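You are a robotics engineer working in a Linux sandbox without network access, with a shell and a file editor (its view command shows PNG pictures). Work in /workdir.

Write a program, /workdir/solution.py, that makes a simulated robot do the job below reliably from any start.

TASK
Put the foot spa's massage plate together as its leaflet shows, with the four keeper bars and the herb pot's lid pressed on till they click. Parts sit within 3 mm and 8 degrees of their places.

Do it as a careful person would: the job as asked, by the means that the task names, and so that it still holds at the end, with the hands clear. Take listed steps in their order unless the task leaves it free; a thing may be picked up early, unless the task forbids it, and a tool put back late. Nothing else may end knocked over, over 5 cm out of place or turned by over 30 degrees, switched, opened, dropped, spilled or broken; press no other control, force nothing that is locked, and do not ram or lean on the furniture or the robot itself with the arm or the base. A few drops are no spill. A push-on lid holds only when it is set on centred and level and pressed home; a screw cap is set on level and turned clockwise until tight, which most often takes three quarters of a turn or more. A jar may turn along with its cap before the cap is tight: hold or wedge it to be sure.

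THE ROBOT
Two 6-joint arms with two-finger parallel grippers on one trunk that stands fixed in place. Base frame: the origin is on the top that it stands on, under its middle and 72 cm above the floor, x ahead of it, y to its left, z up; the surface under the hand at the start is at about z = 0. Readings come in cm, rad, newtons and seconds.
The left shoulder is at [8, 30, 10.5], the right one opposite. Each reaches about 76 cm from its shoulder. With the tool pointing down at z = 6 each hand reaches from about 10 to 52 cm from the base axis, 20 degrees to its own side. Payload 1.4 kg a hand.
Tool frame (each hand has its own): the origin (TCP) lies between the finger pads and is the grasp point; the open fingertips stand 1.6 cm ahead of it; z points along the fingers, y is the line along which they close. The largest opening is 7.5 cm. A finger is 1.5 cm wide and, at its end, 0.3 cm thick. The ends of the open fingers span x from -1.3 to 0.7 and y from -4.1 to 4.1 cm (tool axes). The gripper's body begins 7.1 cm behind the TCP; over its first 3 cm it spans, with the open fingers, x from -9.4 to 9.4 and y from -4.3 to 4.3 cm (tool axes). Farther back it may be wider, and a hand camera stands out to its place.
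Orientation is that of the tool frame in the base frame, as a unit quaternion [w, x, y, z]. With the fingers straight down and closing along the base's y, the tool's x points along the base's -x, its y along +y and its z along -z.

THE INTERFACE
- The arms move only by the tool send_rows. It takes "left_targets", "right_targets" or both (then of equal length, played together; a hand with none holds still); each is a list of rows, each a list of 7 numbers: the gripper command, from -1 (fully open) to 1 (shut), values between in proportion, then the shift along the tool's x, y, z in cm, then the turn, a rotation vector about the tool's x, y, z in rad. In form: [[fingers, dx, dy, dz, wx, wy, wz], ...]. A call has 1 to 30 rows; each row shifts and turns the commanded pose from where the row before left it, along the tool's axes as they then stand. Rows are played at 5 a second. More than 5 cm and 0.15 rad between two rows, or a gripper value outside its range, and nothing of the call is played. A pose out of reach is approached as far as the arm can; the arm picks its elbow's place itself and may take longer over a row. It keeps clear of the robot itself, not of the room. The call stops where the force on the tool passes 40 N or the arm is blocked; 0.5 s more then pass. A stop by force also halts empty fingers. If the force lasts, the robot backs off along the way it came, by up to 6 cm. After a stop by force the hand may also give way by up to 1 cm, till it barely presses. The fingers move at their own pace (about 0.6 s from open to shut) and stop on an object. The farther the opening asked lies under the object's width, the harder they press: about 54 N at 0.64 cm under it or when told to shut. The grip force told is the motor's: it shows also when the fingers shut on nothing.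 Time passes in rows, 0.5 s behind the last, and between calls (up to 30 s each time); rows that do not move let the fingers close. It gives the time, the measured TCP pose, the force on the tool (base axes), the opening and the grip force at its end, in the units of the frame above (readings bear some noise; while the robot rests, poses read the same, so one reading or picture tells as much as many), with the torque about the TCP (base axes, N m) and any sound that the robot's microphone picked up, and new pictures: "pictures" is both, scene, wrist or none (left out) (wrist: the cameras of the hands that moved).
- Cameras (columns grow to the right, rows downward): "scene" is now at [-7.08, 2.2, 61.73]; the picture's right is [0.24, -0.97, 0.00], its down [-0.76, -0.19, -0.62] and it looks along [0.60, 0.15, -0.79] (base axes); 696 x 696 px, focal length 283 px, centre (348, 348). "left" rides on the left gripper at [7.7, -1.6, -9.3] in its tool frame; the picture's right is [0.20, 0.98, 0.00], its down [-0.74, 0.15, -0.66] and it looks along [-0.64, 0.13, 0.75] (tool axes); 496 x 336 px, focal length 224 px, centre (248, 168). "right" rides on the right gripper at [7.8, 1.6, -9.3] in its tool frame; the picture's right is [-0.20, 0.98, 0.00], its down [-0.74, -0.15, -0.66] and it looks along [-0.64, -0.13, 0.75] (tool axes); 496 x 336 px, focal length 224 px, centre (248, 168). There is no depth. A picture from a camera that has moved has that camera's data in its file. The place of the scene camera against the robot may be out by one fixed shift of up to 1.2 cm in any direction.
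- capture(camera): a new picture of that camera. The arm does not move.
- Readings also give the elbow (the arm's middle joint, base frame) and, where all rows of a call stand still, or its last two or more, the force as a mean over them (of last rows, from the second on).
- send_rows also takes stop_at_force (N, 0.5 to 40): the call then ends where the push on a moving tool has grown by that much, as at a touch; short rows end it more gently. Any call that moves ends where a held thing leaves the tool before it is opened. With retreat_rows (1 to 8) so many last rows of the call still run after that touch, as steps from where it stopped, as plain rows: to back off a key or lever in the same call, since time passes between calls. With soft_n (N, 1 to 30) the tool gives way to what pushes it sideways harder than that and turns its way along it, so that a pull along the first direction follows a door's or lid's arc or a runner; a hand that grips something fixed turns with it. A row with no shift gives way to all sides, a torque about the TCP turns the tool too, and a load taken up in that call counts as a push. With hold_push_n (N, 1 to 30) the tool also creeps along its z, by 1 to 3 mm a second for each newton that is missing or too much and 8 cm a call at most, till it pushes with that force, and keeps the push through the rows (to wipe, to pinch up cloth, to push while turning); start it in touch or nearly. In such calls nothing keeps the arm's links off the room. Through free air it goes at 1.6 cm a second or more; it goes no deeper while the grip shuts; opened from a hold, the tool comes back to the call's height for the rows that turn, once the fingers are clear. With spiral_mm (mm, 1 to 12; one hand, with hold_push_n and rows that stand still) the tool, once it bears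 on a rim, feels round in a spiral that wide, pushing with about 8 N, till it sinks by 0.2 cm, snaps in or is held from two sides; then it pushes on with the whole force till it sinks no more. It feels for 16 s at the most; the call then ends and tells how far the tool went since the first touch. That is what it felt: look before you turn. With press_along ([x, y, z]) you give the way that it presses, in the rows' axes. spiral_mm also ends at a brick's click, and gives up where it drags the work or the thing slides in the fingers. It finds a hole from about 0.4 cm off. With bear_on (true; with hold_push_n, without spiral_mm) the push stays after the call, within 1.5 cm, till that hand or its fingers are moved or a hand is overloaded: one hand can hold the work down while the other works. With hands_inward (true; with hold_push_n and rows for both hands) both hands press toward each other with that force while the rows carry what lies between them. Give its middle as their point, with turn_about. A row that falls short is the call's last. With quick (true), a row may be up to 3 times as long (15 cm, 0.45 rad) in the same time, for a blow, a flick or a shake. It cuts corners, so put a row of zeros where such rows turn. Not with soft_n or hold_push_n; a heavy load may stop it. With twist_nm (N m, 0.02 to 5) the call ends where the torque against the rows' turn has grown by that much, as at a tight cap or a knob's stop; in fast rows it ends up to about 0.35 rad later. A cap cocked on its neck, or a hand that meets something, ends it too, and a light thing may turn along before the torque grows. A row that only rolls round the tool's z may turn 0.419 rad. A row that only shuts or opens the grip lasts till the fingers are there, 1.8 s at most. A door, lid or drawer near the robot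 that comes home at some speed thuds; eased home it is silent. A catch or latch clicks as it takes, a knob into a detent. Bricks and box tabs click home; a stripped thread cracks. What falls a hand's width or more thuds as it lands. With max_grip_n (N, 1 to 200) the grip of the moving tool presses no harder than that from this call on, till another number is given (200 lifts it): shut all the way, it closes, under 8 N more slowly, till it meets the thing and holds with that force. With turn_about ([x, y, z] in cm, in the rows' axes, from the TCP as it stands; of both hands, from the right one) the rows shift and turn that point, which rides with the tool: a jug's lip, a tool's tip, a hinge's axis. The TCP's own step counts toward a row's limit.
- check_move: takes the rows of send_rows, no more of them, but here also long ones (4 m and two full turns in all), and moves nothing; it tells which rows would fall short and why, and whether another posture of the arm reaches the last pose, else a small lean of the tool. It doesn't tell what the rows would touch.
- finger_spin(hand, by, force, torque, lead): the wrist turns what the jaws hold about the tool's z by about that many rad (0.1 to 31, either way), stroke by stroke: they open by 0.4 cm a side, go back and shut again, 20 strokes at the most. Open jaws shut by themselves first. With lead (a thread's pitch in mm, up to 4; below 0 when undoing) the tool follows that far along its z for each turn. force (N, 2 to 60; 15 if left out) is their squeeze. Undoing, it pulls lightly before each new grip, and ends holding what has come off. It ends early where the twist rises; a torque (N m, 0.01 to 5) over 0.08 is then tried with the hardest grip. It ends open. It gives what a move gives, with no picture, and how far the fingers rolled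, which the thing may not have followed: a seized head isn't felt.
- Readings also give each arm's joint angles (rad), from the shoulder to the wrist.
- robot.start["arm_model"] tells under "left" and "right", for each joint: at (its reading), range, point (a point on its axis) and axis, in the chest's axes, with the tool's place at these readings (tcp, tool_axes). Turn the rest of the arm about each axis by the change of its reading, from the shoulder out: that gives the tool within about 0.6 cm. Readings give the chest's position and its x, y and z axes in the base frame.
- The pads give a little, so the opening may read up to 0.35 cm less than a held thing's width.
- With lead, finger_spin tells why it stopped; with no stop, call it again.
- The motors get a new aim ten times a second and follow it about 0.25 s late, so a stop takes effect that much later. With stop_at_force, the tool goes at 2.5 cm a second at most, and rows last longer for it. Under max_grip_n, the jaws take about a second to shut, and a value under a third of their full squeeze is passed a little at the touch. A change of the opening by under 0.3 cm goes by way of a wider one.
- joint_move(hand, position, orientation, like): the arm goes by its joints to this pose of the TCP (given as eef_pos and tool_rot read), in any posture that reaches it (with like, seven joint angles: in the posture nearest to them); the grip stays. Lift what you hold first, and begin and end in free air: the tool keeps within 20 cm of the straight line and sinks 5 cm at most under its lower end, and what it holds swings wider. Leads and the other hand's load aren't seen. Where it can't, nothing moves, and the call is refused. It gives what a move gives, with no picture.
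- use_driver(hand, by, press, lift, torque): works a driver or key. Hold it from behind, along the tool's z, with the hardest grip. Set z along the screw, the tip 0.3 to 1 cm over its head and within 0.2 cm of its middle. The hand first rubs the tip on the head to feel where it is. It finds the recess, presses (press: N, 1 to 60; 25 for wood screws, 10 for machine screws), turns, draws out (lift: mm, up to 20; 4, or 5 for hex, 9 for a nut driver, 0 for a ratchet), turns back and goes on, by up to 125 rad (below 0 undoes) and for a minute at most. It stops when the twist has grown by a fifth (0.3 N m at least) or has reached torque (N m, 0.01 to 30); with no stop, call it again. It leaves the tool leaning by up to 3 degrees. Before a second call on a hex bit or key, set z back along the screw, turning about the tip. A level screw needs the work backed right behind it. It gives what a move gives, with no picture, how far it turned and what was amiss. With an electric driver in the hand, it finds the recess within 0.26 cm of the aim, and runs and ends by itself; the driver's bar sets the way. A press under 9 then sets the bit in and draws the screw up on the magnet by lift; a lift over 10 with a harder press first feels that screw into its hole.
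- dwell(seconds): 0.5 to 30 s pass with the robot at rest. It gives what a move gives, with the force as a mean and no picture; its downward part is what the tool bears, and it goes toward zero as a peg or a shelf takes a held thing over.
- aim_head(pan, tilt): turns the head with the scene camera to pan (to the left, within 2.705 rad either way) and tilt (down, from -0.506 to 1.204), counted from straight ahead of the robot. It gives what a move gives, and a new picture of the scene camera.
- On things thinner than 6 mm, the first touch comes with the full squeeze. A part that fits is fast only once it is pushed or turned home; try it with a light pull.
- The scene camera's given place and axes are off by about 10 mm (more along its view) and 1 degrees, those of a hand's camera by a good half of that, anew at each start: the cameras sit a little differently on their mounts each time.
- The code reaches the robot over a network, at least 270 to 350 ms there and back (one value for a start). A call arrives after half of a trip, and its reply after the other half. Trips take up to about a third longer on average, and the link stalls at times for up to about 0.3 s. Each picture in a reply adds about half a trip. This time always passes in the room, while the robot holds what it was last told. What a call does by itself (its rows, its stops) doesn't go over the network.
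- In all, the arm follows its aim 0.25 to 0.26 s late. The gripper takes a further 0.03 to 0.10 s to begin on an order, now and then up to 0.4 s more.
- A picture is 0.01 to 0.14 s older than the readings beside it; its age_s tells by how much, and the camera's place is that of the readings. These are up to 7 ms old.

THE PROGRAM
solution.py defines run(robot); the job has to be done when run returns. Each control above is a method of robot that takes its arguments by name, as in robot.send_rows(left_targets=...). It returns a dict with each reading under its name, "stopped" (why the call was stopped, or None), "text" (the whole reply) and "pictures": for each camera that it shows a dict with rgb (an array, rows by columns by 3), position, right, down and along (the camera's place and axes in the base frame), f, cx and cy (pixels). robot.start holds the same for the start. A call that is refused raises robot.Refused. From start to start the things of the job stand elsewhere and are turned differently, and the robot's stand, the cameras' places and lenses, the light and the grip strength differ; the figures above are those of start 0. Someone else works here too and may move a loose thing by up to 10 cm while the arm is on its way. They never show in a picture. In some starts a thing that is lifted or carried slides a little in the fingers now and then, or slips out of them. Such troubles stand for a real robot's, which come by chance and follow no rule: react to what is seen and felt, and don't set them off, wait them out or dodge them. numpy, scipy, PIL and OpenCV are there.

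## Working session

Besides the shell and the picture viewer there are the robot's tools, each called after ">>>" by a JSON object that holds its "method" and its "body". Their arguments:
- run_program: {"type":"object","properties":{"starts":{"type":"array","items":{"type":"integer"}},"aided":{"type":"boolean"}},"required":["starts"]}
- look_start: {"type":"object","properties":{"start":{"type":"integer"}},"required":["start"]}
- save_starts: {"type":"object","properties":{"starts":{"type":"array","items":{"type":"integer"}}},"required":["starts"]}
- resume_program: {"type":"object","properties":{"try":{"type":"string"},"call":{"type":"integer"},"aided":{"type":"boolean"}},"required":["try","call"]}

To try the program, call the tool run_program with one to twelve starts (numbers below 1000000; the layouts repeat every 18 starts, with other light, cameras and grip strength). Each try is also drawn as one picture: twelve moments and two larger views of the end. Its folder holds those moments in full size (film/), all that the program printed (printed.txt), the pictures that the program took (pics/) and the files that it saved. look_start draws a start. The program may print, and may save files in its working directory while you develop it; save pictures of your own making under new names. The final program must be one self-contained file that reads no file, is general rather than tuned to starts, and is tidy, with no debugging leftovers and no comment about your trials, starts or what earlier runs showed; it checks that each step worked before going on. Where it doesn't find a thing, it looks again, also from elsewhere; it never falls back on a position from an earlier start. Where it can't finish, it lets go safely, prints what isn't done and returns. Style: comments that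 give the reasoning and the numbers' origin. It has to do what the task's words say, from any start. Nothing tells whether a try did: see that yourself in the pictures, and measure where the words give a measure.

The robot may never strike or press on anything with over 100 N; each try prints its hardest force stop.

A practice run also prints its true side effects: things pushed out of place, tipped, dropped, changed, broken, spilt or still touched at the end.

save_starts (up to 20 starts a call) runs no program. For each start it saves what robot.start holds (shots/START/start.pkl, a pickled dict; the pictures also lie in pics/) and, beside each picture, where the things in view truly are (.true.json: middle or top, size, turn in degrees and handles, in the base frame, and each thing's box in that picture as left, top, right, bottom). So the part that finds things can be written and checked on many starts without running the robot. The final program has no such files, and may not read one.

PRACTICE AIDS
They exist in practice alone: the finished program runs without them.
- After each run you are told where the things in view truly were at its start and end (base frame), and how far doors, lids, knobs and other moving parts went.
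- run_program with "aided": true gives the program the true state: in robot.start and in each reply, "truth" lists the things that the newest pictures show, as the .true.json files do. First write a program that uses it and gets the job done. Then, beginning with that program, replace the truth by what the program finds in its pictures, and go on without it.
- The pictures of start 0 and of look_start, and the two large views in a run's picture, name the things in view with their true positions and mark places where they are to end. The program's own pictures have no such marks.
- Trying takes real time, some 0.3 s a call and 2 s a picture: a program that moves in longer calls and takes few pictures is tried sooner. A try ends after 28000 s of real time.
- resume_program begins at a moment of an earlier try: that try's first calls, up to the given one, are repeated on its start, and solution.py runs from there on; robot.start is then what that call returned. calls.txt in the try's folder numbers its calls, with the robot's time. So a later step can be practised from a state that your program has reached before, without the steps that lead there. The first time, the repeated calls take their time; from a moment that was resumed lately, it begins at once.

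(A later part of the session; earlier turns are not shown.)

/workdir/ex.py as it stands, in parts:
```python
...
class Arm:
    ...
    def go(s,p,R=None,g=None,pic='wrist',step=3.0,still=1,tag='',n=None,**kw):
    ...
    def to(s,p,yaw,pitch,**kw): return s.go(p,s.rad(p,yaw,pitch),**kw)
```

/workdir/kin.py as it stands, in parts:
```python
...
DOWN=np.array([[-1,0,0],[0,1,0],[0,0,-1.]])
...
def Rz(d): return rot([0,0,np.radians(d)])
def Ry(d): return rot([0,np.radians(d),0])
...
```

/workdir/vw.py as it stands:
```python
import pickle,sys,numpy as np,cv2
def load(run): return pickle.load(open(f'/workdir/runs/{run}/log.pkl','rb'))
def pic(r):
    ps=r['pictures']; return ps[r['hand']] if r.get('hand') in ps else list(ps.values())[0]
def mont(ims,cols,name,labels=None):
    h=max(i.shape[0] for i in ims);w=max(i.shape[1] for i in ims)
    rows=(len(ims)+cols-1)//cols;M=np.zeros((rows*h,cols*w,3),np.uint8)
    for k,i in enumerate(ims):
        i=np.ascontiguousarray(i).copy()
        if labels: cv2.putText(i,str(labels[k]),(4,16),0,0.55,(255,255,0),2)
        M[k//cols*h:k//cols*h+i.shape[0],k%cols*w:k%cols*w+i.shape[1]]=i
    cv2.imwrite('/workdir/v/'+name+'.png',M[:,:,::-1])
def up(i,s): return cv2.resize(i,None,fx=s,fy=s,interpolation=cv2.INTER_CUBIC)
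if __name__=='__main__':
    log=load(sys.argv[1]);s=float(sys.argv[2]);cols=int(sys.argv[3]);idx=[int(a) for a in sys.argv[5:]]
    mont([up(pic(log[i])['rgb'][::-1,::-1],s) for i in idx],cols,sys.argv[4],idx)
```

View /workdir/v/a.png

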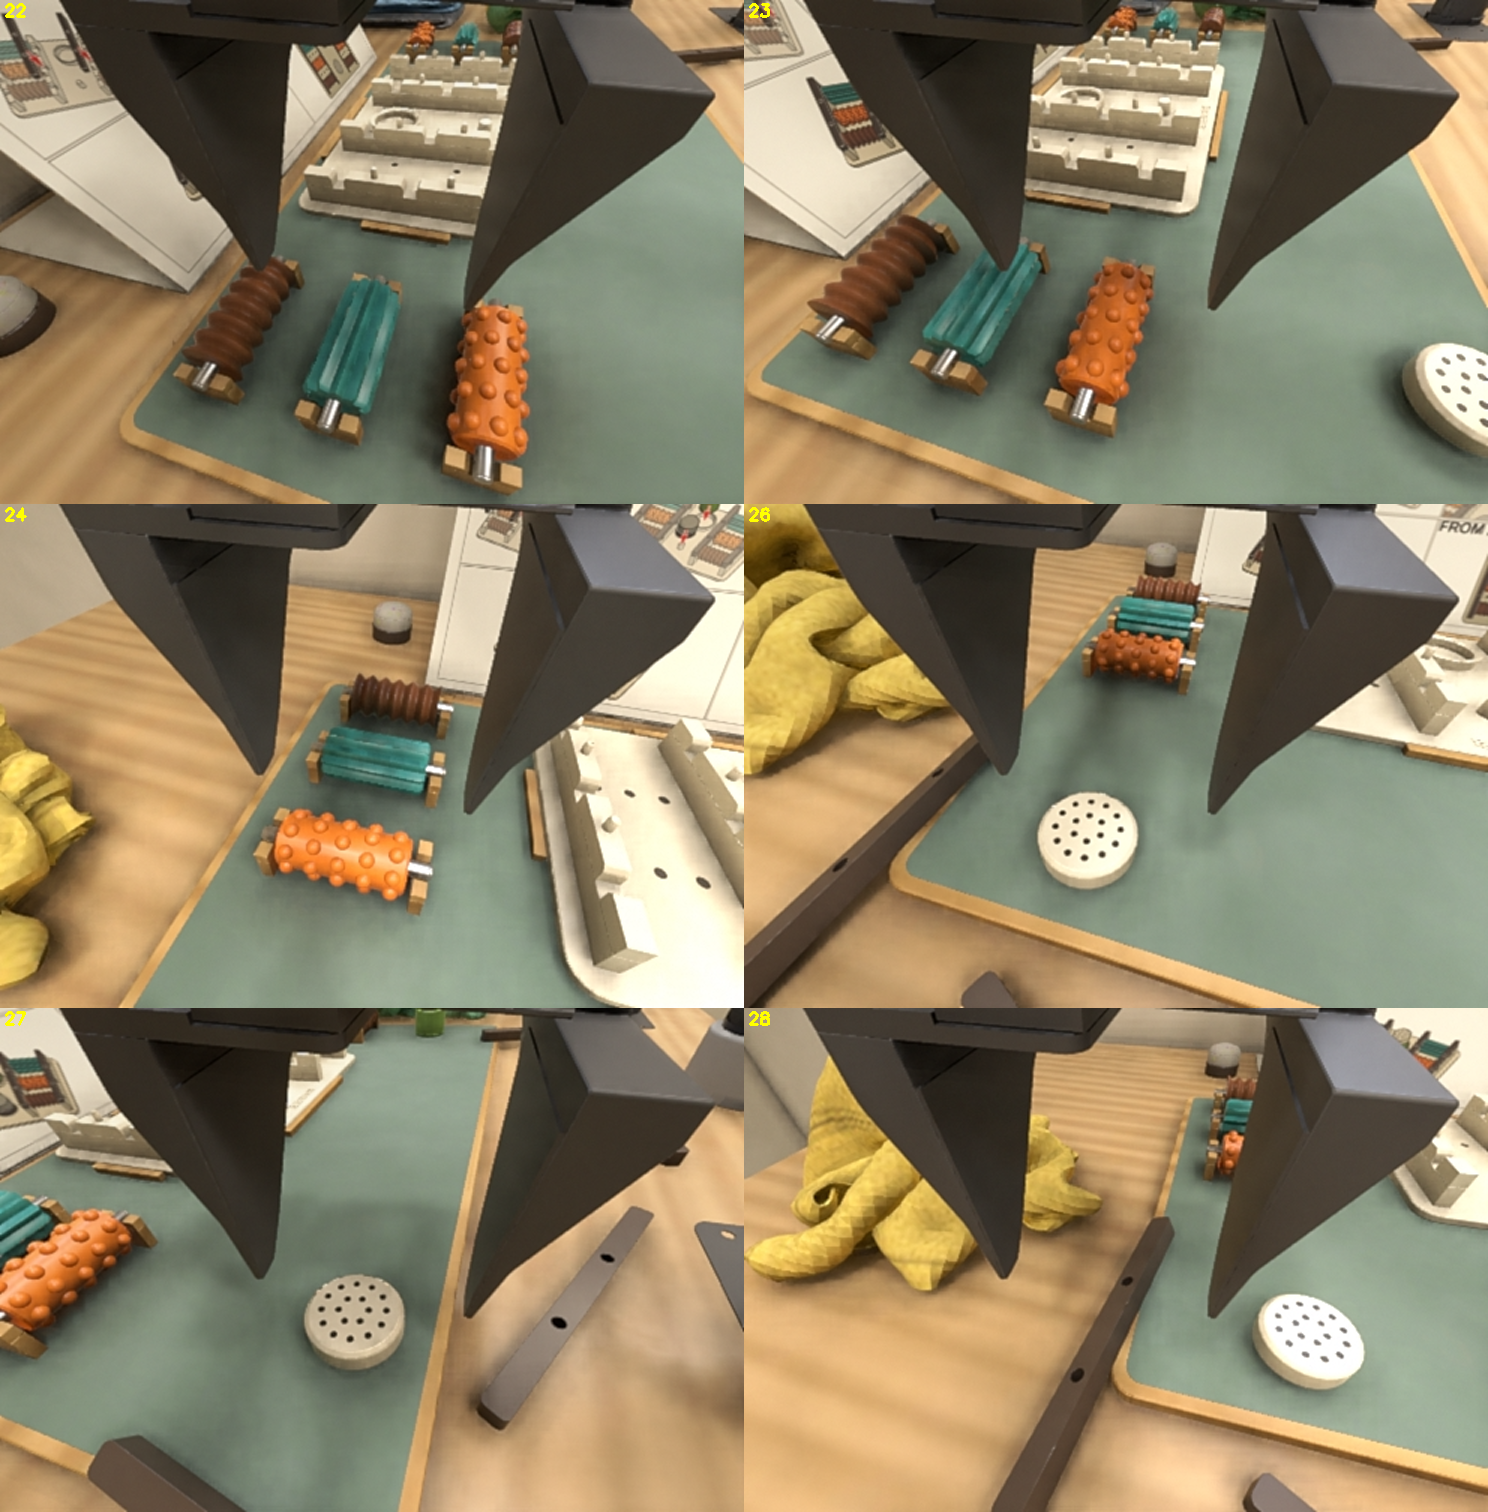

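View /workdir/v/b.png

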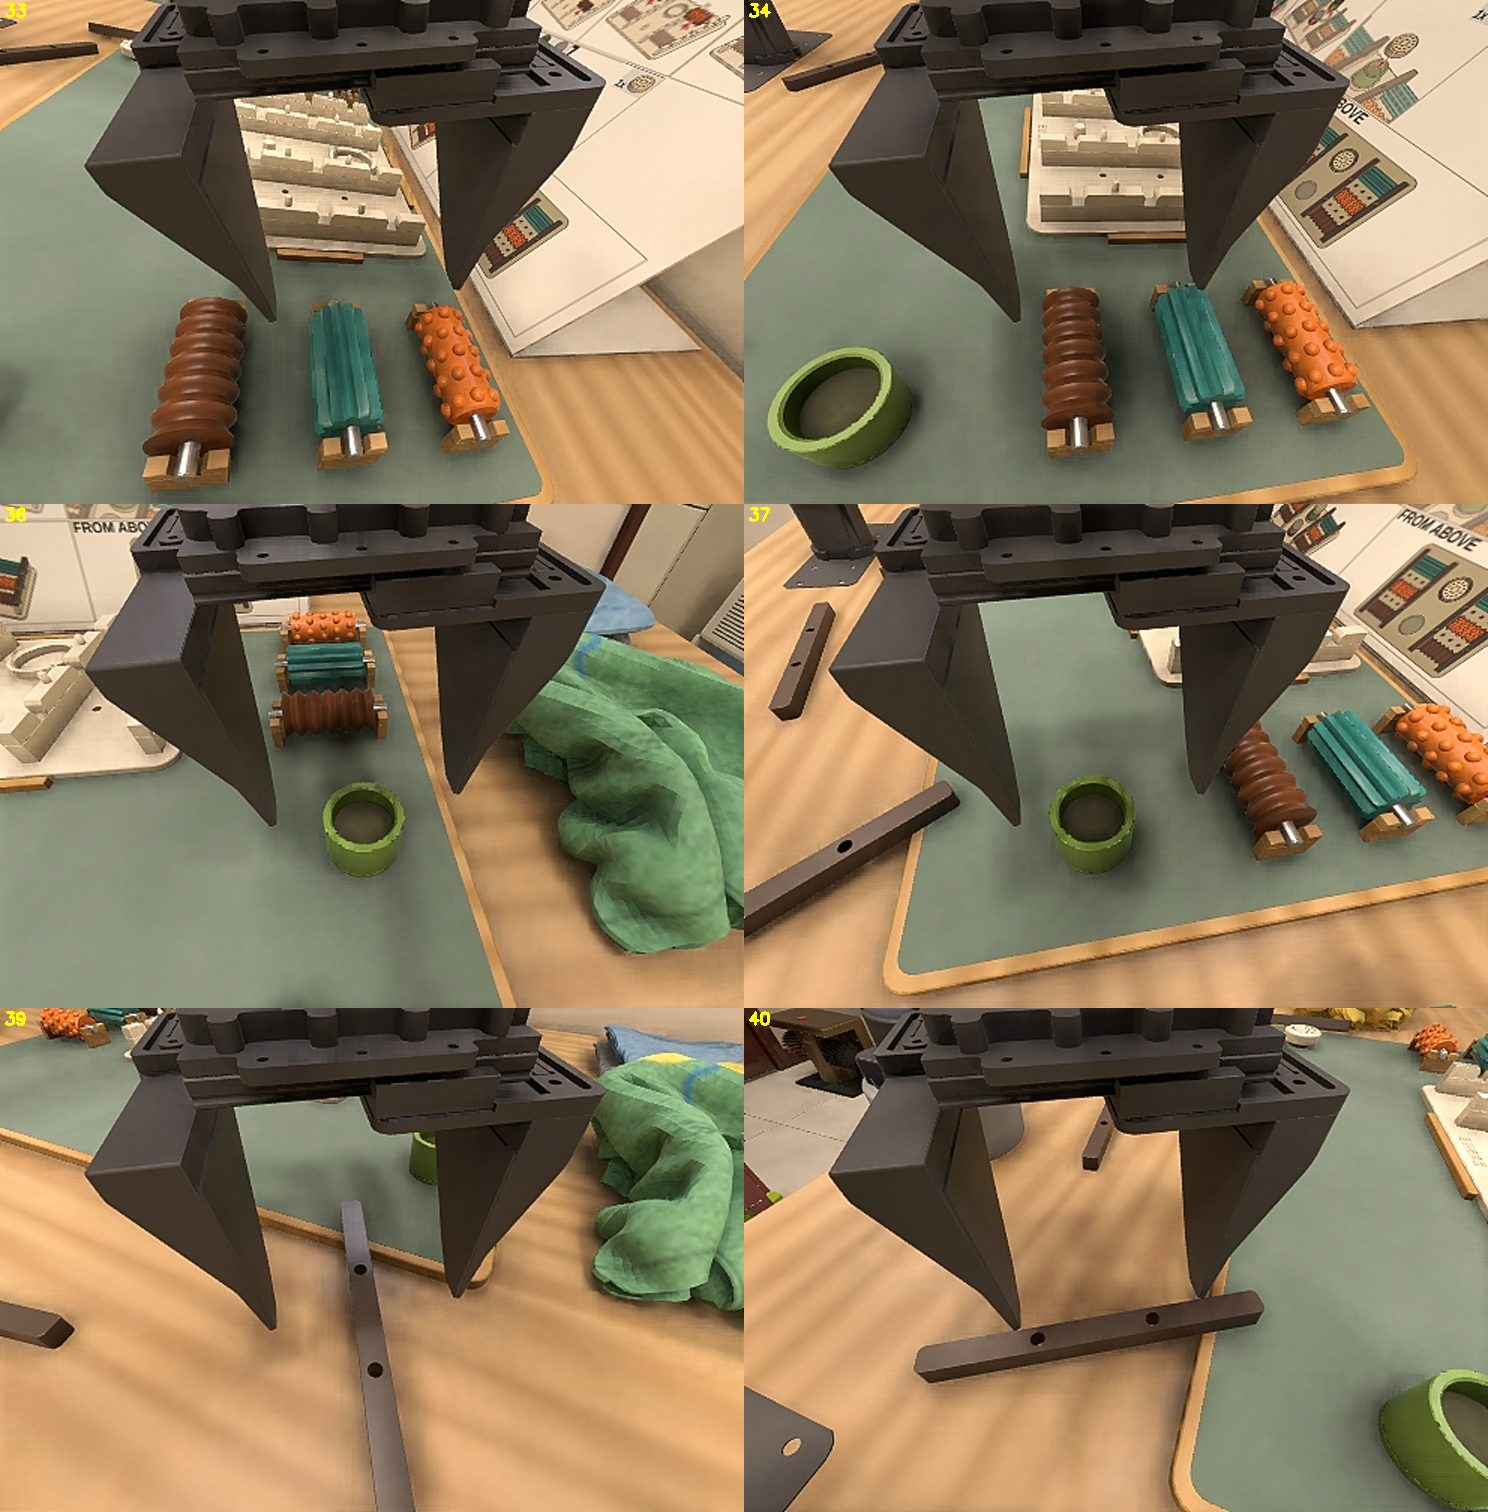

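```bash
cd /workdir; python3 - <<'E'
from vw import *
log=load('004_start0')
a=pic(log[12])['rgb'][::-1,::-1];b=pic(log[32])['rgb'][::-1,::-1]
mont([up(a[150:,:],3),up(b[150:,:],3)],1,'a')
a=pic(log[16])['rgb'][::-1,::-1];b=pic(log[31])['rgb'][::-1,::-1]
mont([up(a[150:,:],3),up(b[130:,:],3)],1,'b')
E
```

```text
(no output)
```

View /workdir/v/a.png

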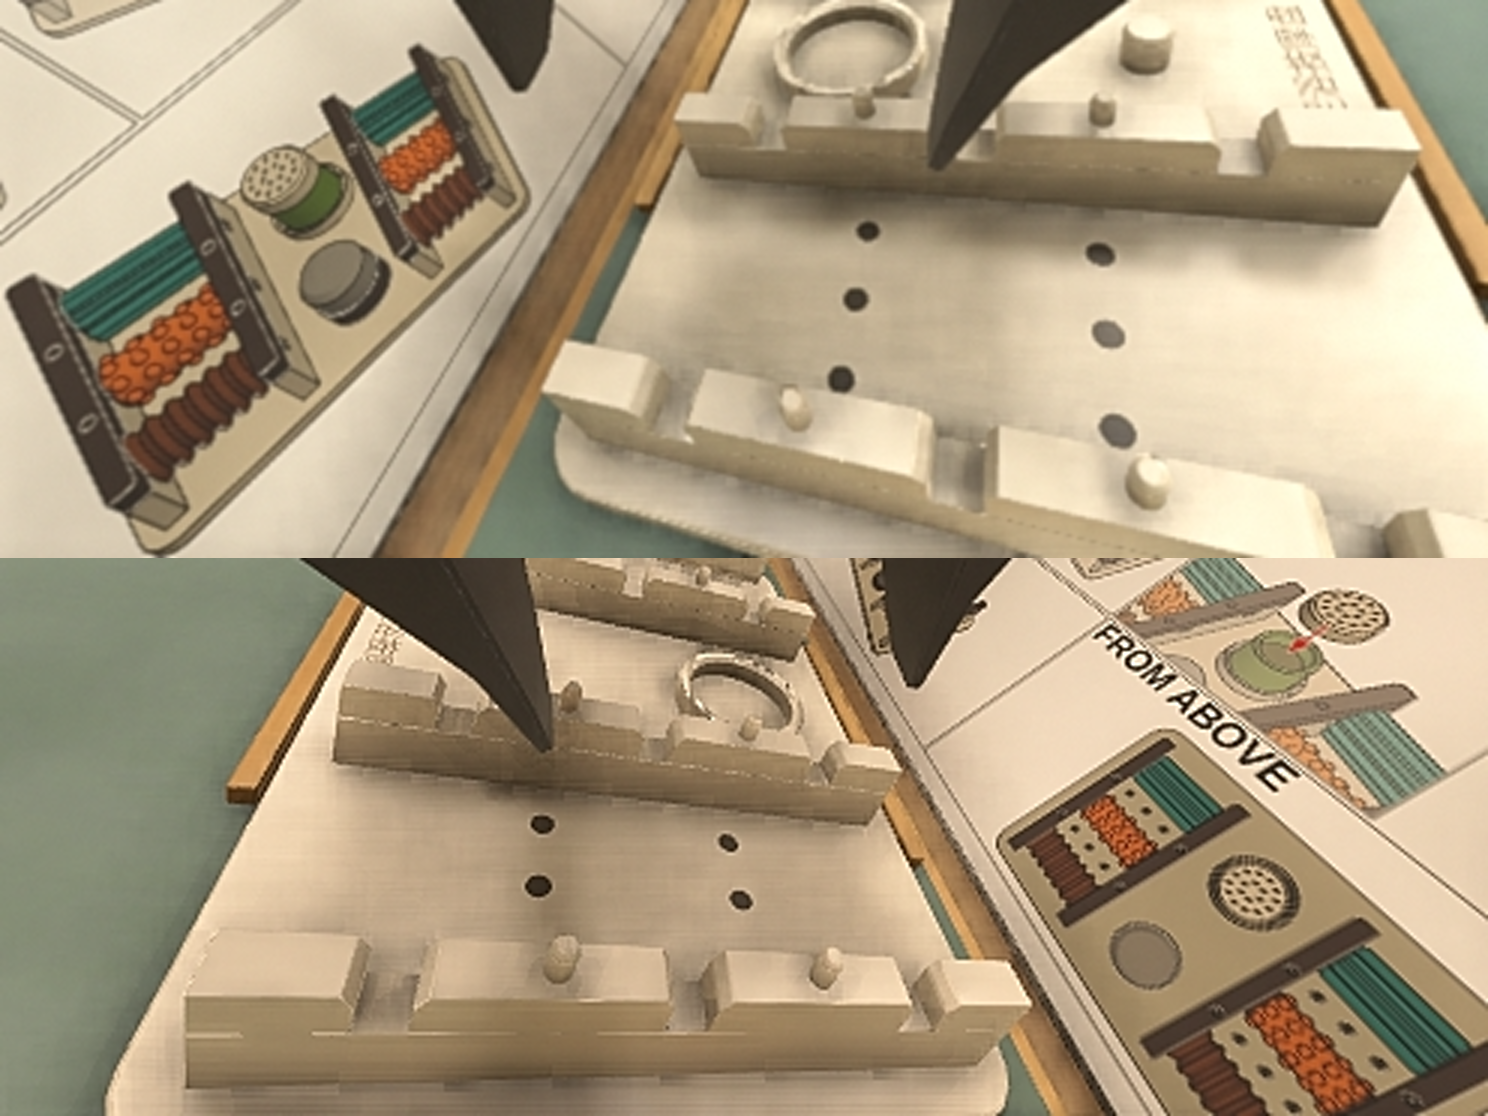

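View /workdir/v/b.png

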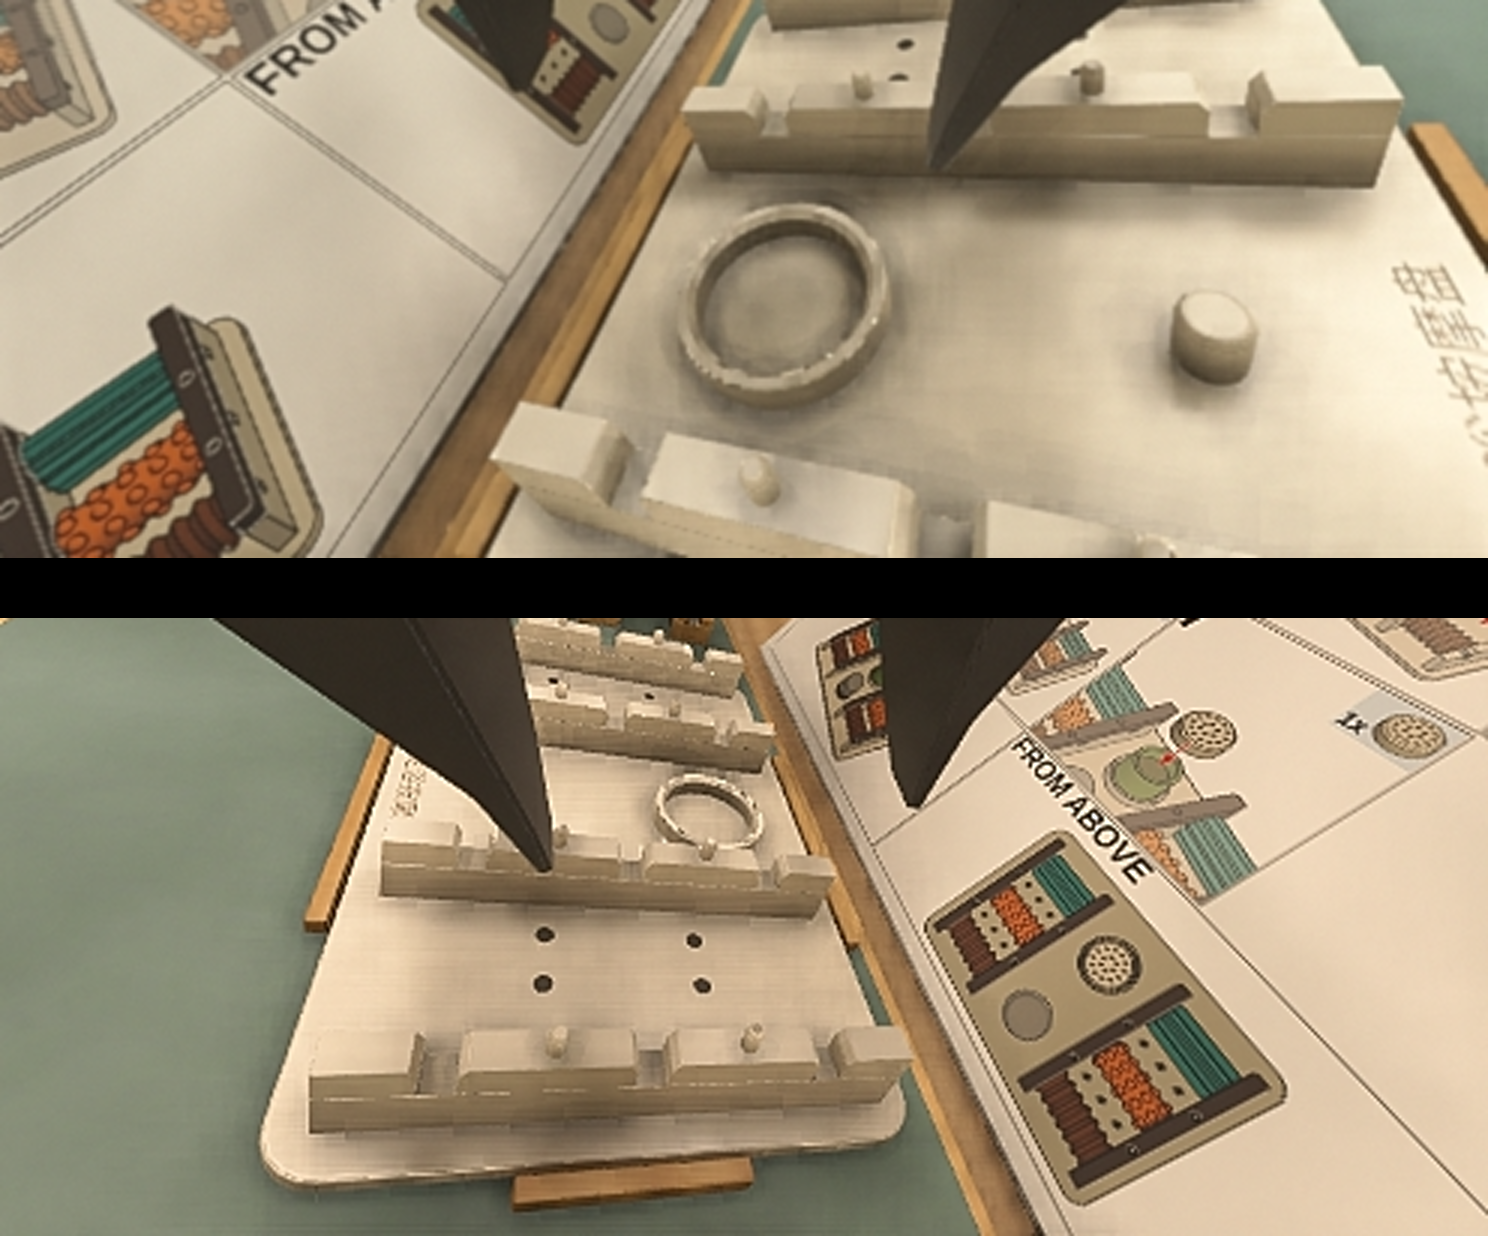

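```bash
cd /workdir; cat > /tmp/ba0.py <<'E'
import sys; sys.path.insert(0,'/workdir')
from vw import *; from kin import *
from scipy.optimize import least_squares
log=load('004_start0')
names=dict(Yo=11.2,Yi=4.2,w=1.2,zt=3.9,zb=1.5,Yc=7.7,d=1.8,xd=2.5,xp=2.5,xpost=-4,zpost=2.5,xr=4,zr=2.2)
def pts(g):
    Yo,Yi,w,zt,zb,Yc,d,xd,xp,xpost,zpost,xr,zr=g;h=w/2;L=7.5;zp=4.6
    return {12:(3,150,0,0,[((868,231),(xd,Yc-d,zb)),((856,299),(xd,Yc,zb)),((841,379),(xd,Yc+d,zb)),((1100,254),(-xd,Yc-d,zb)),((1108,334),(-xd,Yc,zb)),((1117,430),(-xd,Yc+d,zb)),
     ((677,122),(L,Yi+h,zt)),((683,93),(L,Yi-h,zt)),((1421,152),(-L,Yi+h,zt)),((1407,112),(-L,Yi-h,zt)),((699,177),(L,Yi+h,zb)),((1382,226),(-L,Yi+h,zb)),((565,341),(L,Yo-h,zt)),((543,391),(L,Yo+h,zt)),
     ((1102,98),(-xp,Yi,zp)),((863,92),(xp,Yi,zp)),((793,400),(xp,Yo,zp)),((1150,468),(-xp,Yo,zp)),((1147,30),(xpost,0,zpost)),((851,48),(xr,0,zr))]),
    31:(3,130,0,618,[((309,1074),(-L,-Yo-h,zt)),((320,1035),(-L,-Yo+h,zt)),((310,1133),(-L,-Yo-h,zb)),((912,1059),(L,-Yo-h,zt)),((895,1029),(L,-Yo+h,zt)),((890,1100),(L,-Yo-h,zb)),
     ((381,843),(-L,-Yi-h,zt)),((386,823),(-L,-Yi+h,zt)),((381,893),(-L,-Yi-h,zb)),((836,876),(L,-Yi-h,zt)),((820,917),(L,-Yi-h,zb)),((545,934),(-xd,-Yc+d,zb)),((543,984),(-xd,-Yc,zb)),((694,940),(xd,-Yc+d,zb)),((702,986),(xd,-Yc,zb)),
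     ((557,1031),(-xp,-Yo,zp)),((755,1027),(xp,-Yo,zp)),((707,841),(xp,-Yi,zp)),((709,809),(xr,0,zr))]),
    9:(1.5,0,0,504,[((424,864),(-L,-Yi+h,zb)),((447,869),(-L,-Yi-h,zb)),((432,838),(-L,-Yi+h,zt)),((457,843),(-L,-Yi-h,zt)),((615,893),(-L,-Yo+h,zt)),((642,898),(-L,-Yo-h,zt)),((588,909),(-L,-Yo+h,zb)),((611,914),(-L,-Yo-h,zb)),
     ((235,785),(-L,Yi+h,zt)),((257,790),(-L,Yi-h,zt)),((248,817),(-L,Yi+h,zb)),((268,821),(-L,Yi-h,zb)),((100,754),(-L,Yo+h,zt)),((118,758),(-L,Yo-h,zt)),((125,782),(-L,Yo+h,zb)),((141,785),(-L,Yo-h,zb)),((360,774),(xpost,0,zpost)),((392,697),(xr,0,zr))])}
C=np.array([45.3,11,0])
def res(x):
    g=x[:13];out=[]
    for k,(i,(s,r0,ox,oy,L)) in enumerate(pts(g).items()):
        c=pic(log[i]);R=np.array([c['right'],c['down'],c['along']]).T;d=x[13+6*k:19+6*k]
        R=rot(d[3:])@R;p=c['position']+d[:3]
        uv=np.array([l[0] for l in L],float);X=np.array([l[1] for l in L])+C
        u=496-(uv[:,0]-ox+.5)/s;v=336-((uv[:,1]-oy+.5)/s+r0)
        Xc=(X-p)@R
        out+=[c['f']*Xc[:,0]/Xc[:,2]+248-u,c['f']*Xc[:,1]/Xc[:,2]+168-v]
    return np.concatenate(out)
r=least_squares(res,np.r_[list(names.values()),np.zeros(18)],loss='soft_l1')
print(dict(zip(names,r.x[:13].round(2))));print(r.fun.std(),np.abs(r.fun).max())
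for k in range(3): print(r.x[13+6*k:16+6*k].round(2),np.degrees(r.x[16+6*k:19+6*k]).round(2))
E
python3 /tmp/ba0.py
```

```text
{'Yo': np.float64(11.42), 'Yi': np.float64(4.42), 'w': np.float64(0.97), 'zt': np.float64(3.85), 'zb': np.float64(1.66), 'Yc': np.float64(7.99), 'd': np.float64(1.78), 'xd': np.float64(2.47), 'xp': np.float64(2.46), 'xpost': np.float64(-3.98), 'zpost': np.float64(2.67), 'xr': np.float64(3.88), 'zr': np.float64(2.18)}
0.8923216825980864 3.9981484385515387
[-1.48 -0.83 -0.83] [-2.54 -2.5   3.46]
[0.36 0.09 1.69] [-1.88 -1.24  2.39]
[-0.3  -1.07 -1.38] [-2.32 -3.44  3.76]
```

```bash
cd /workdir; cat > /tmp/fr.py <<'E'
import sys; sys.path.insert(0,'/workdir')
from vw import *; from kin import *
np.set_printoptions(suppress=True,linewidth=200)
log=load('004_start0');st=pickle.load(open('shots/0/start.pkl','rb'))
K={h:Kin(st,h) for h in ('left','right')};prev={h:K[h].q0 for h in K}
for i,r in enumerate(log):
    h=r['hand'];q=np.array(r[h+'_joint angles'])[J]
    qc,ok=K[h].ik(*r['cmd'],q,0)
    print(i,h[0],q.round(2),((qc-q)*1000).round(0),np.sign(q-prev[h]).astype(int),r[h+'_force'],r[h+'_moment']);prev[h]=q
E
python3 /tmp/fr.py
```

```text
0 l [0.12 0.2  1.5  1.11 1.56 0.11] [  0.  -6.  12. -19.   5.  10.] [ 1 -1  1 -1 -1  1] [2.6, -0.4, 0.9] [0.03, 0.07, -0.03]
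1 l [0.22 0.48 0.99 0.99 1.66 0.12] [ -2.  -3.   4. -14.   2. -12.] [ 1  1 -1 -1  1  1] [-4.0, 0.7, -2.9] [-0.04, 0.1, -0.02]
2 l [0.43 0.81 0.44 1.22 1.78 0.25] [-0. -9. -1.  5.  9. 10.] [ 1  1 -1  1  1  1] [3.8, -0.7, 0.5] [-0.04, -0.03, -0.05]
3 l [0.41 0.94 0.41 1.29 1.73 0.27] [ -0.  -4.  16. -13.  -2.  10.] [-1  1 -1  1 -1  1] [1.7, -1.0, 0.7] [0.06, 0.05, -0.01]
4 l [0.21 0.66 0.92 1.03 1.64 0.12] [ -1.   5.  -2.  13. -10. -12.] [-1 -1  1 -1 -1 -1] [-5.0, 0.8, -2.4] [0.01, -0.04, 0.07]
5 l [0.24 0.63 1.12 1.3  1.57 0.23] [ 4. -4.  6.  2. -5. 13.] [ 1 -1  1  1 -1  1] [1.5, 0.1, -1.1] [0.0, -0.04, -0.01]
6 l [0.4  0.65 1.08 1.24 1.57 0.39] [  5.  -1.   4. -12.  -4.  17.] [ 1  1 -1 -1 -1  1] [-3.2, 1.5, -1.5] [0.03, 0.04, -0.04]
7 l [0.56 0.64 1.11 1.05 1.56 0.39] [  3.  -2.   7. -13.  -3.   0.] [ 1 -1  1 -1 -1 -1] [0.1, -0.4, 0.2] [0.04, 0.04, -0.01]
8 l [0.62 0.64 1.13 1.18 1.56 0.44] [ 3.  1.  5.  6.  3. 12.] [1 0 1 1 0 1] [0.6, 0.3, 0.9] [0.01, -0.06, -0.03]
9 l [0.48 0.56 1.29 1.29 1.57 0.47] [-1. -7.  5.  7.  2.  8.] [-1 -1  1  1  1  1] [2.9, -1.7, 0.3] [0.0, -0.01, -0.01]
10 l [0.29 0.43 1.49 1.24 1.57 0.31] [  1.  -2.  -4.  -5.  -2. -15.] [-1 -1  1 -1  1 -1] [3.5, -1.2, 1.0] [0.02, 0.03, 0.0]
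11 l [ 0.36  0.49  1.35  1.22  1.59 -1.2 ] [ -1.  -7.   8. -13.  -7. -17.] [ 1  1 -1 -1  1 -1] [3.3, -2.3, 1.2] [0.03, 0.04, 0.01]
12 l [ 0.35  0.52  1.36  1.01  1.59 -1.22] [  0.   3.   0. -13.   9.  -6.] [-1  1  1 -1  1 -1] [1.2, 0.3, 1.4] [-0.03, 0.04, 0.07]
13 l [ 0.43  0.31  1.64  1.09  1.59 -1.15] [-1.  4. -8. 13. -6.  7.] [ 1 -1  1  1 -1  1] [3.0, -0.7, 1.1] [-0.01, -0.03, -0.03]
14 l [ 0.61  0.47  1.41  1.16  1.58 -0.98] [ 0.  4.  3.  5. -4. 12.] [ 1  1 -1  1 -1  1] [-4.1, 2.0, -0.7] [-0.02, -0.01, -0.06]
15 l [ 0.54  0.56  1.28  1.13  1.58 -1.02] [  3.   5.  -3. -10.   4.  -7.] [-1  1 -1 -1  0 -1] [-3.9, 2.4, -1.0] [0.01, 0.06, 0.04]
16 l [ 0.5   0.57  1.3   0.94  1.59 -1.07] [  2.   6.  -4. -17.   9. -11.] [-1  1  1 -1  1 -1] [-3.5, 1.5, -0.8] [-0.06, 0.02, 0.0]
17 l [ 0.63  0.67  1.15  0.89  1.6  -0.96] [ 3.  0.  2. -9.  6. 14.] [ 1  1 -1 -1  1  1] [-3.4, 2.7, -0.8] [-0.01, 0.06, -0.04]
18 l [ 0.68  0.59  1.27  0.93  1.6  -0.9 ] [ 3. -4. -1. 11. -0. 13.] [ 1 -1  1  1  0  1] [4.3, -3.1, -0.1] [-0.02, -0.1, -0.03]
19 l [ 0.75  0.59  1.23  1.13  1.59 -0.83] [ 2.  7. -7. 16. -8. 13.] [ 1  1 -1  1 -1  1] [-2.7, 2.5, -1.3] [0.02, -0.05, -0.04]
20 l [ 0.58  0.34  1.4   0.99  1.61 -0.99] [ -1.  -5.  -1.  -9.   7. -14.] [-1 -1  1 -1  1 -1] [3.0, -1.8, 1.2] [-0.02, 0.06, 0.04]
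21 l [ 0.42  0.49  1.18  1.2   1.59 -0.47] [ 2. -4. 11. -0. -6. 13.] [-1  1 -1  1 -1  1] [-3.4, 1.4, -1.4] [0.0, 0.01, -0.03]
22 l [ 0.04  0.46  1.42  1.25  1.57 -1.52] [ -2.   2.   7.   3.   5. -18.] [-1 -1  1  1 -1 -1] [-0.1, -1.2, -0.1] [-0.03, -0.01, -0.01]
23 l [ 0.04  0.29  1.71  1.16  1.57 -1.52] [ -1. -11.  14. -20.   5. -10.] [ 1 -1  1 -1  0 -1] [2.8, -0.3, 0.3] [0.0, 0.06, 0.02]
24 l [-0.08  0.44  1.45  1.24  1.57 -0.09] [-3.  3.  4.  2.  2. 16.] [-1  1 -1  1  1  1] [-2.0, 0.6, -0.1] [-0.02, -0.03, -0.05]
25 l [-0.06  0.6   1.2   1.17  1.57 -0.08] [-1.  1.  0. -9.  3. 11.] [ 1  1 -1 -1  0  1] [-4.9, 0.1, -1.2] [0.0, 0.04, -0.05]
26 l [-0.08 -0.07  2.15  1.06  1.57 -0.07] [ -7.  -3.   4.  -1.   2. -14.] [-1 -1  1 -1  0  1] [3.0, -0.2, 0.8] [-0.02, -0.01, 0.05]
27 l [ 0.13 -0.27  2.35  1.05  1.57 -1.42] [ -5.  -6.   8.   3.   4. -21.] [ 1 -1  1 -1 -1 -1] [1.0, 0.6, 0.4] [0.01, -0.06, 0.05]
28 l [-0.41 -0.07  2.15  1.07  1.58 -0.43] [-8.  5.  1. -9. -5.  8.] [-1  1 -1  1  1  1] [-1.0, -0.8, -1.5] [0.01, 0.04, -0.03]
29 l [-0.19 -0.28  2.31  1.09  1.58 -0.23] [ 321. -160.  114.   65.   -5.  361.] [ 1 -1  1  1  0  1] [8.5, 4.2, 9.1] [-0.59, 1.86, -0.19]
30 l [-0.03  0.45  1.28  1.43  1.57  0.  ] [ 26.  -5. -16.   8.   2.  -2.] [ 1  1 -1  1 -1  1] [-5.0, 1.1, -1.2] [0.0, -0.04, -0.05]
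31 r [ 0.74  0.58  1.14  1.    1.61 -0.83] [ -1.   0.  -5.  -9.  -7. -15.] [ 1  1 -1 -1  1 -1] [2.9, 2.0, 0.4] [-0.05, 0.06, -0.03]
32 r [ 0.78  0.59  1.31  0.74  1.61 -0.82] [ -0.  -7.  13. -21.  -3.  11.] [ 1  1  1 -1  0  1] [1.1, 1.4, 1.7] [-0.05, 0.08, -0.04]
33 r [ 0.55  0.48  1.43  0.96  1.6  -1.01] [ -0.  -4.  -3.  15.  -4. -13.] [-1 -1  1  1 -1 -1] [4.0, 2.3, 0.4] [-0.01, -0.05, -0.05]
34 r [ 0.6   0.48  1.44  1.13  1.58 -0.97] [ 2. -6. 11.  5. -6.  9.] [ 1  1  1  1 -1  1] [-2.5, -2.2, 0.1] [0.05, -0.02, 0.02]
35 r [ 0.49  0.61  1.28  0.92  1.6  -1.07] [ -4.   3.  -7.  -9.   2. -14.] [-1  1 -1 -1  1 -1] [-4.3, -2.3, -1.4] [0.01, 0.04, -0.04]
36 r [0.54 0.25 1.77 1.12 1.58 0.53] [ -3.  -7.   2.   3. -10.   8.] [ 1 -1  1  1 -1  1] [3.2, 2.0, -0.3] [-0.03, -0.02, 0.03]
37 r [ 0.71  0.26  1.8   1.09  1.58 -0.84] [  1.  -9.   4.  -7.  -5. -17.] [ 1  1  1 -1 -1 -1] [3.2, 1.7, 0.2] [-0.02, 0.02, -0.05]
38 r [ 0.82 -0.    2.09  1.06  1.57  0.29] [ 1. -1. -4. -3. -3.  9.] [ 1 -1  1 -1 -1  1] [1.4, 2.5, 0.3] [-0.02, 0.04, 0.04]
39 r [ 0.92 -0.05  2.22  0.99  1.57  0.39] [ -2.  -6.   4. -15.  -2.   5.] [ 1 -1  1 -1 -1  1] [2.7, 2.0, 0.3] [-0.03, 0.02, 0.04]
40 r [ 1.17 -0.1   2.27  0.98  1.57 -0.9 ] [ -1. -12.   8.   2.  -2. -22.] [ 1 -1  1 -1  0 -1] [0.3, 1.5, 0.8] [-0.02, -0.01, -0.02]
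41 r [-0.    0.44  1.27  1.43  1.58 -0.01] [ 2.  4. -6. 10. -5.  7.] [-1  1 -1  1  1  1] [-4.4, 0.2, -1.2] [0.03, -0.04, 0.01]
```

```bash
cd /workdir; cat > solution.py <<'E'
import sys; sys.path.insert(0,'/workdir')
from ex import *
def run(robot):
    log=[]
    L=Arm(robot,'left',log);Rr=Arm(robot,'right',log)
    def cap(h,tag):
        r=robot.capture(camera=h); r['hand']=h;r['tag']=tag;print(len(log),'cap',tag);log.append(r)
    L.to([36,22,12],0,0,pic='none')
    L.to([44,-1,7],0,20,tag='post');L.to([42,-4,6.5],-10,12,tag='post');L.to([41,-3,7],-50,12,tag='post');L.to([41,-3,7],-90,15,tag='post')
    L.to([36,5,9],-45,0,pic='none')
    for y in (0,-45,-90,45): L.to([31.2,10.9,6.5],y,0,tag='pum')
    L.to([31.2,10.9,6.5],0,0,pic='none')
    L.to([31.2,10.9,3.0],0,0,tag='pum');L.go(L.cp,g=1,still=5,max_grip_n=20,tag='pumgrip')
    L.to([31.2,10.9,10],0,0,tag='pumheld')
    show=lambda: L.go([37,3,13],Rz(-62)@Ry(-85)@DOWN,tag='show')
    show()
    Rr.to([36,-20,13],60,0,pic='none')
    Rr.go([40,-3,17.5],Rz(95)@Ry(-35)@DOWN,tag='under')
    Rr.go([41,-1,19],Rz(105)@Ry(-35)@DOWN,tag='under')
    Rr.go([38,-8,17.5],Rz(95)@Ry(-35)@DOWN,tag='under')
    L.to([31.2,10.9,10],0,0,pic='none');L.to([31.2,10.9,3.1],0,0,pic='none');L.go(L.cp,g=-1,still=4,pic='none');L.to([31.2,10.9,9],0,0,pic='none')
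    L.to([25.5,15.5,6],-88,0,tag='bar');L.to([25.5,15.5,2.7],-88,0,tag='bar',g=-0.3);L.go(L.cp,g=1,still=5,max_grip_n=40,tag='bargrip')
    L.to([25.5,15.5,10],-88,0,tag='barheld');L.to([30,12,13],0,10,tag='barheld')
    show();Rr.go([40,-3,17.5],Rz(95)@Ry(-35)@DOWN,tag='under');Rr.go([38,-8,17.5],Rz(95)@Ry(-35)@DOWN,tag='under')
    L.to([30,12,13],0,10,pic='none');L.to([25.5,15.5,10],-88,0,pic='none');L.to([25.5,15.5,2.8],-88,0,pic='none');L.go(L.cp,g=-1,still=4,pic='none');L.to([25.5,15.5,9],-88,0,pic='none')
    L.to([30,22,13],0,0,pic='none')
    # lid and pot by the right hand
    Rr.to([25,-15,12],60,0,pic='none');Rr.to([12.1,-10.4,6],70,0,tag='lid');Rr.to([12.1,-10.4,2.0],70,0,tag='lid');Rr.go(Rr.cp,g=1,still=5,max_grip_n=20,tag='lidgrip')
    Rr.to([14,-10.4,10],70,0,tag='lidheld');Rr.to([28,-10.4,13],40,0,pic='none')
    Rr.go([37,-3,13],Rz(62)@Ry(-85)@DOWN,tag='show')
    L.to([36,20,13],-60,0,pic='none');L.go([40,3,17.5],Rz(-95)@Ry(-35)@DOWN,tag='under');L.go([38,8,17.5],Rz(-95)@Ry(-35)@DOWN,tag='under')
    Rr.go([37,-3,13],Rz(25)@Ry(-85)@DOWN,tag='show');cap('left','side')
    Rr.to([28,-10.4,13],40,0,pic='none');Rr.to([27,-10.4,3.0],40,0,pic='none');Rr.go(Rr.cp,g=-1,still=4,pic='none');Rr.to([27,-10.4,10],40,0,pic='none')
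    L.to([36,20,13],-60,0,pic='none');L.to([28,8,9],0,-10,pic='none')
    for g in (-1,-0.5,0,0.5,1): L.go(L.cp,g=g,still=5,tag='finger')
    L.to([30,22,13],0,0,pic='none')
    Rr.to([28,-8,9],0,-10,pic='none')
    for g in (-1,-0.5,0,0.5,1): Rr.go(Rr.cp,g=g,still=5,tag='finger')
    Rr.to([45,-12,9],0,20,pic='none')
    for ax in range(3):
        for sg in (1,-1):
            for k in range(7):
                p=Rr.cp.copy();p[ax]+=0.15*sg;Rr.go(p,pic='none',still=0,tag='step')
    pickle.dump(log,open('log.pkl','wb'))
E
```

```text
(no output)
```

>>> {"method": "run_program", "body": {"starts": [3], "aided": true}}

```text
start 3: the program ran to its end; ended at 221 s after 109 calls; force stops 0; side effects: none; picture: runs/005_start3/film.png
truly, at the start (base frame, cm): ribbed brown roller middle [51.4, 18.5, 2.6], turned -90.0 degrees; ribbed brown roller middle [39.4, -26.5, 2.6], turned -90.0 degrees; knobbed orange roller middle [51.4, -26.5, 2.6], turned -90.0 degrees; knobbed orange roller middle [39.4, 18.5, 2.6], turned -90.0 degrees; fluted teal roller middle [45.4, 18.5, 2.6], turned -90.0 degrees; fluted teal roller middle [45.4, -26.5, 2.6], turned -90.0 degrees; pumice disc middle [31.2, 10.9, 2.6], turned 73.0 degrees; herb pot middle [32.0, -23.0, 2.3], turned 165.0 degrees; keeper bar middle [23.4, -0.7, 1.5], turned 55.0 degrees; keeper bar middle [11.1, 5.2, 0.6], turned -172.0 degrees; keeper bar middle [16.2, -22.2, 1.1], turned 93.0 degrees; keeper bar middle [25.5, 15.5, 1.5], turned 2.0 degrees; herb pot lid middle [12.1, -10.4, 0.8], turned -9.0 degrees; yellow t-shirt middle [34.6, 40.4, 3.0]; green t-shirt middle [33.9, -46.0, 2.6]; massage plate middle [45.3, -4.0, 2.8], turned -90.0 degrees
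truly, at the end (base frame, cm): ribbed brown roller middle [51.4, 18.5, 2.6], turned -90.0 degrees; ribbed brown roller middle [39.4, -26.5, 2.6], turned -90.0 degrees; knobbed orange roller middle [51.4, -26.5, 2.6], turned -90.0 degrees; knobbed orange roller middle [39.4, 18.5, 2.6], turned -90.0 degrees; fluted teal roller middle [45.4, 18.5, 2.6], turned -90.0 degrees; fluted teal roller middle [45.4, -26.5, 2.6], turned -90.0 degrees; pumice disc middle [32.3, 11.0, 2.6], turned 80.0 degrees; herb pot middle [32.0, -23.0, 2.3], turned 165.0 degrees; keeper bar middle [23.4, -0.7, 1.5], turned 55.0 degrees; keeper bar middle [11.1, 5.2, 0.6], turned -172.0 degrees; keeper bar middle [16.2, -22.2, 1.1], turned 93.0 degrees; keeper bar middle [25.6, 15.3, 1.5], turned 7.0 degrees; herb pot lid middle [26.9, -10.5, 1.7], turned -39.0 degrees; massage plate middle [45.3, -4.0, 2.8], turned -90.0 degrees; massage work board middle [38.5, -4.0, 1.4], turned -90.0 degrees; yellow t-shirt middle [34.6, 40.4, 3.0]
 [-3.9 -1.8 -0.3] w 0.0 198.2 [] 
88 step cmd [ 45.  -11.1   9. ] err [ 0.11 -0.05  0.13] rot [-0.03 -0.06  0.34] None [1.  0.4 1.4] w 0.0 199.2 [] 
89 step cmd [ 45.   -11.25   9.  ] err [-0.05 -0.06 -0.07] rot [-0.24  0.29  0.22] None [3.2 1.5 0.5] w 0.0 200.3 [] 
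90 step cmd [ 45.  -11.4   9. ] err [-0.01 -0.06 -0.06] rot [-0.22  0.3   0.1 ] None [2.4 1.7 0.8] w 0.0 201.3 [] 
91 step cmd [ 45.   -11.55   9.  ] err [ 0.   -0.06 -0.11] rot [-0.3   0.44 -0.13] None [4.3 2.2 1.6] w 0.0 202.4 [] 
92 step cmd [ 45.  -11.7   9. ] err [ 0.   -0.05 -0.11] rot [-0.29  0.45 -0.25] None [5.1 2.1 0.7] w 0.0 203.5 [] 
93 step cmd [ 45.   -11.85   9.  ] err [-0.06  0.03 -0.2 ] rot [-0.38  0.57 -0.37] None [4.8 2.  0.3] w 0.0 204.6 [] 
94 step cmd [ 45. -12.   9.] err [-0.12 -0.01 -0.22] rot [-0.36  0.58 -0.48] None [2.9 1.9 1.4] w 0.0 205.6 [] 
95 step cmd [ 45.   -12.     9.15] err [-0.07 -0.01 -0.32] rot [-0.38  0.46 -0.38] None [-0.5  0.7 -1.5] w 0.0 206.8 [] 
96 step cmd [ 45.  -12.    9.3] err [ 0.07  0.05 -0.23] rot [-0.15  0.1  -0.36] None [-0.4  0.8 -1.8] w 0.0 207.8 [] 
97 step cmd [ 45.   -12.     9.45] err [ 0.21  0.08 -0.2 ] rot [-0.02 -0.11 -0.48] None [-0.3 -0.1 -1.3] w 0.0 208.9 [] 
98 step cmd [ 45.  -12.    9.6] err [ 0.2   0.08 -0.23] rot [-0.03 -0.23 -0.37] None [-0.7 -0.2 -0.8] w 0.0 210.0 [] 
99 step cmd [ 45.   -12.     9.75] err [ 0.22  0.03 -0.27] rot [-0.13 -0.11 -0.49] None [-1.1 -0.3 -1.9] w 0.0 211.1 [] 
100 step cmd [ 45.  -12.    9.9] err [ 0.17  0.05 -0.27] rot [-0.15 -0.12 -0.38] None [ 0.  -0.4 -1.7] w 0.0 212.1 [] 
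101 step cmd [ 45.   -12.    10.05] err [ 0.24  0.04 -0.23] rot [-0.03 -0.12 -0.36] None [-1.6 -0.5 -2. ] w 0.0 213.2 [] 
102 step cmd [ 45.  -12.    9.9] err [ 0.19  0.06 -0.01] rot [-0.15 -0.12 -0.38] None [3.4 1.3 1.1] w 0.0 214.3 [] 
103 step cmd [ 45.   -12.     9.75] err [0.11 0.02 0.03] rot [-0.15  0.1  -0.36] None [3.9 1.5 1. ] w 0.0 215.4 [] 
104 step cmd [ 45.  -12.    9.6] err [-0.08 -0.04 -0.12] rot [-0.38  0.46 -0.38] None [2.9 2.1 1. ] w 0.0 216.5 [] 
105 step cmd [ 45.   -12.     9.45] err [-0.05 -0.06 -0.07] rot [-0.38  0.35 -0.38] None [3.1 1.5 0.4] w 0.0 217.5 [] 
106 step cmd [ 45.  -12.    9.3] err [-0.03 -0.07 -0.09] rot [-0.38  0.35 -0.38] None [1.9 0.6 0.2] w 0.0 218.6 [] 
107 step cmd [ 45.   -12.     9.15] err [-0.15 -0.06 -0.17] rot [-0.38  0.46 -0.38] None [4.1 1.4 1.1] w 0.0 219.7 [] 
108 step cmd [ 45. -12.   9.] err [-0.09 -0.07 -0.11] rot [-0.38  0.35 -0.38] None [1.7 0.9 1. ] w 0.0 220.8 []
```

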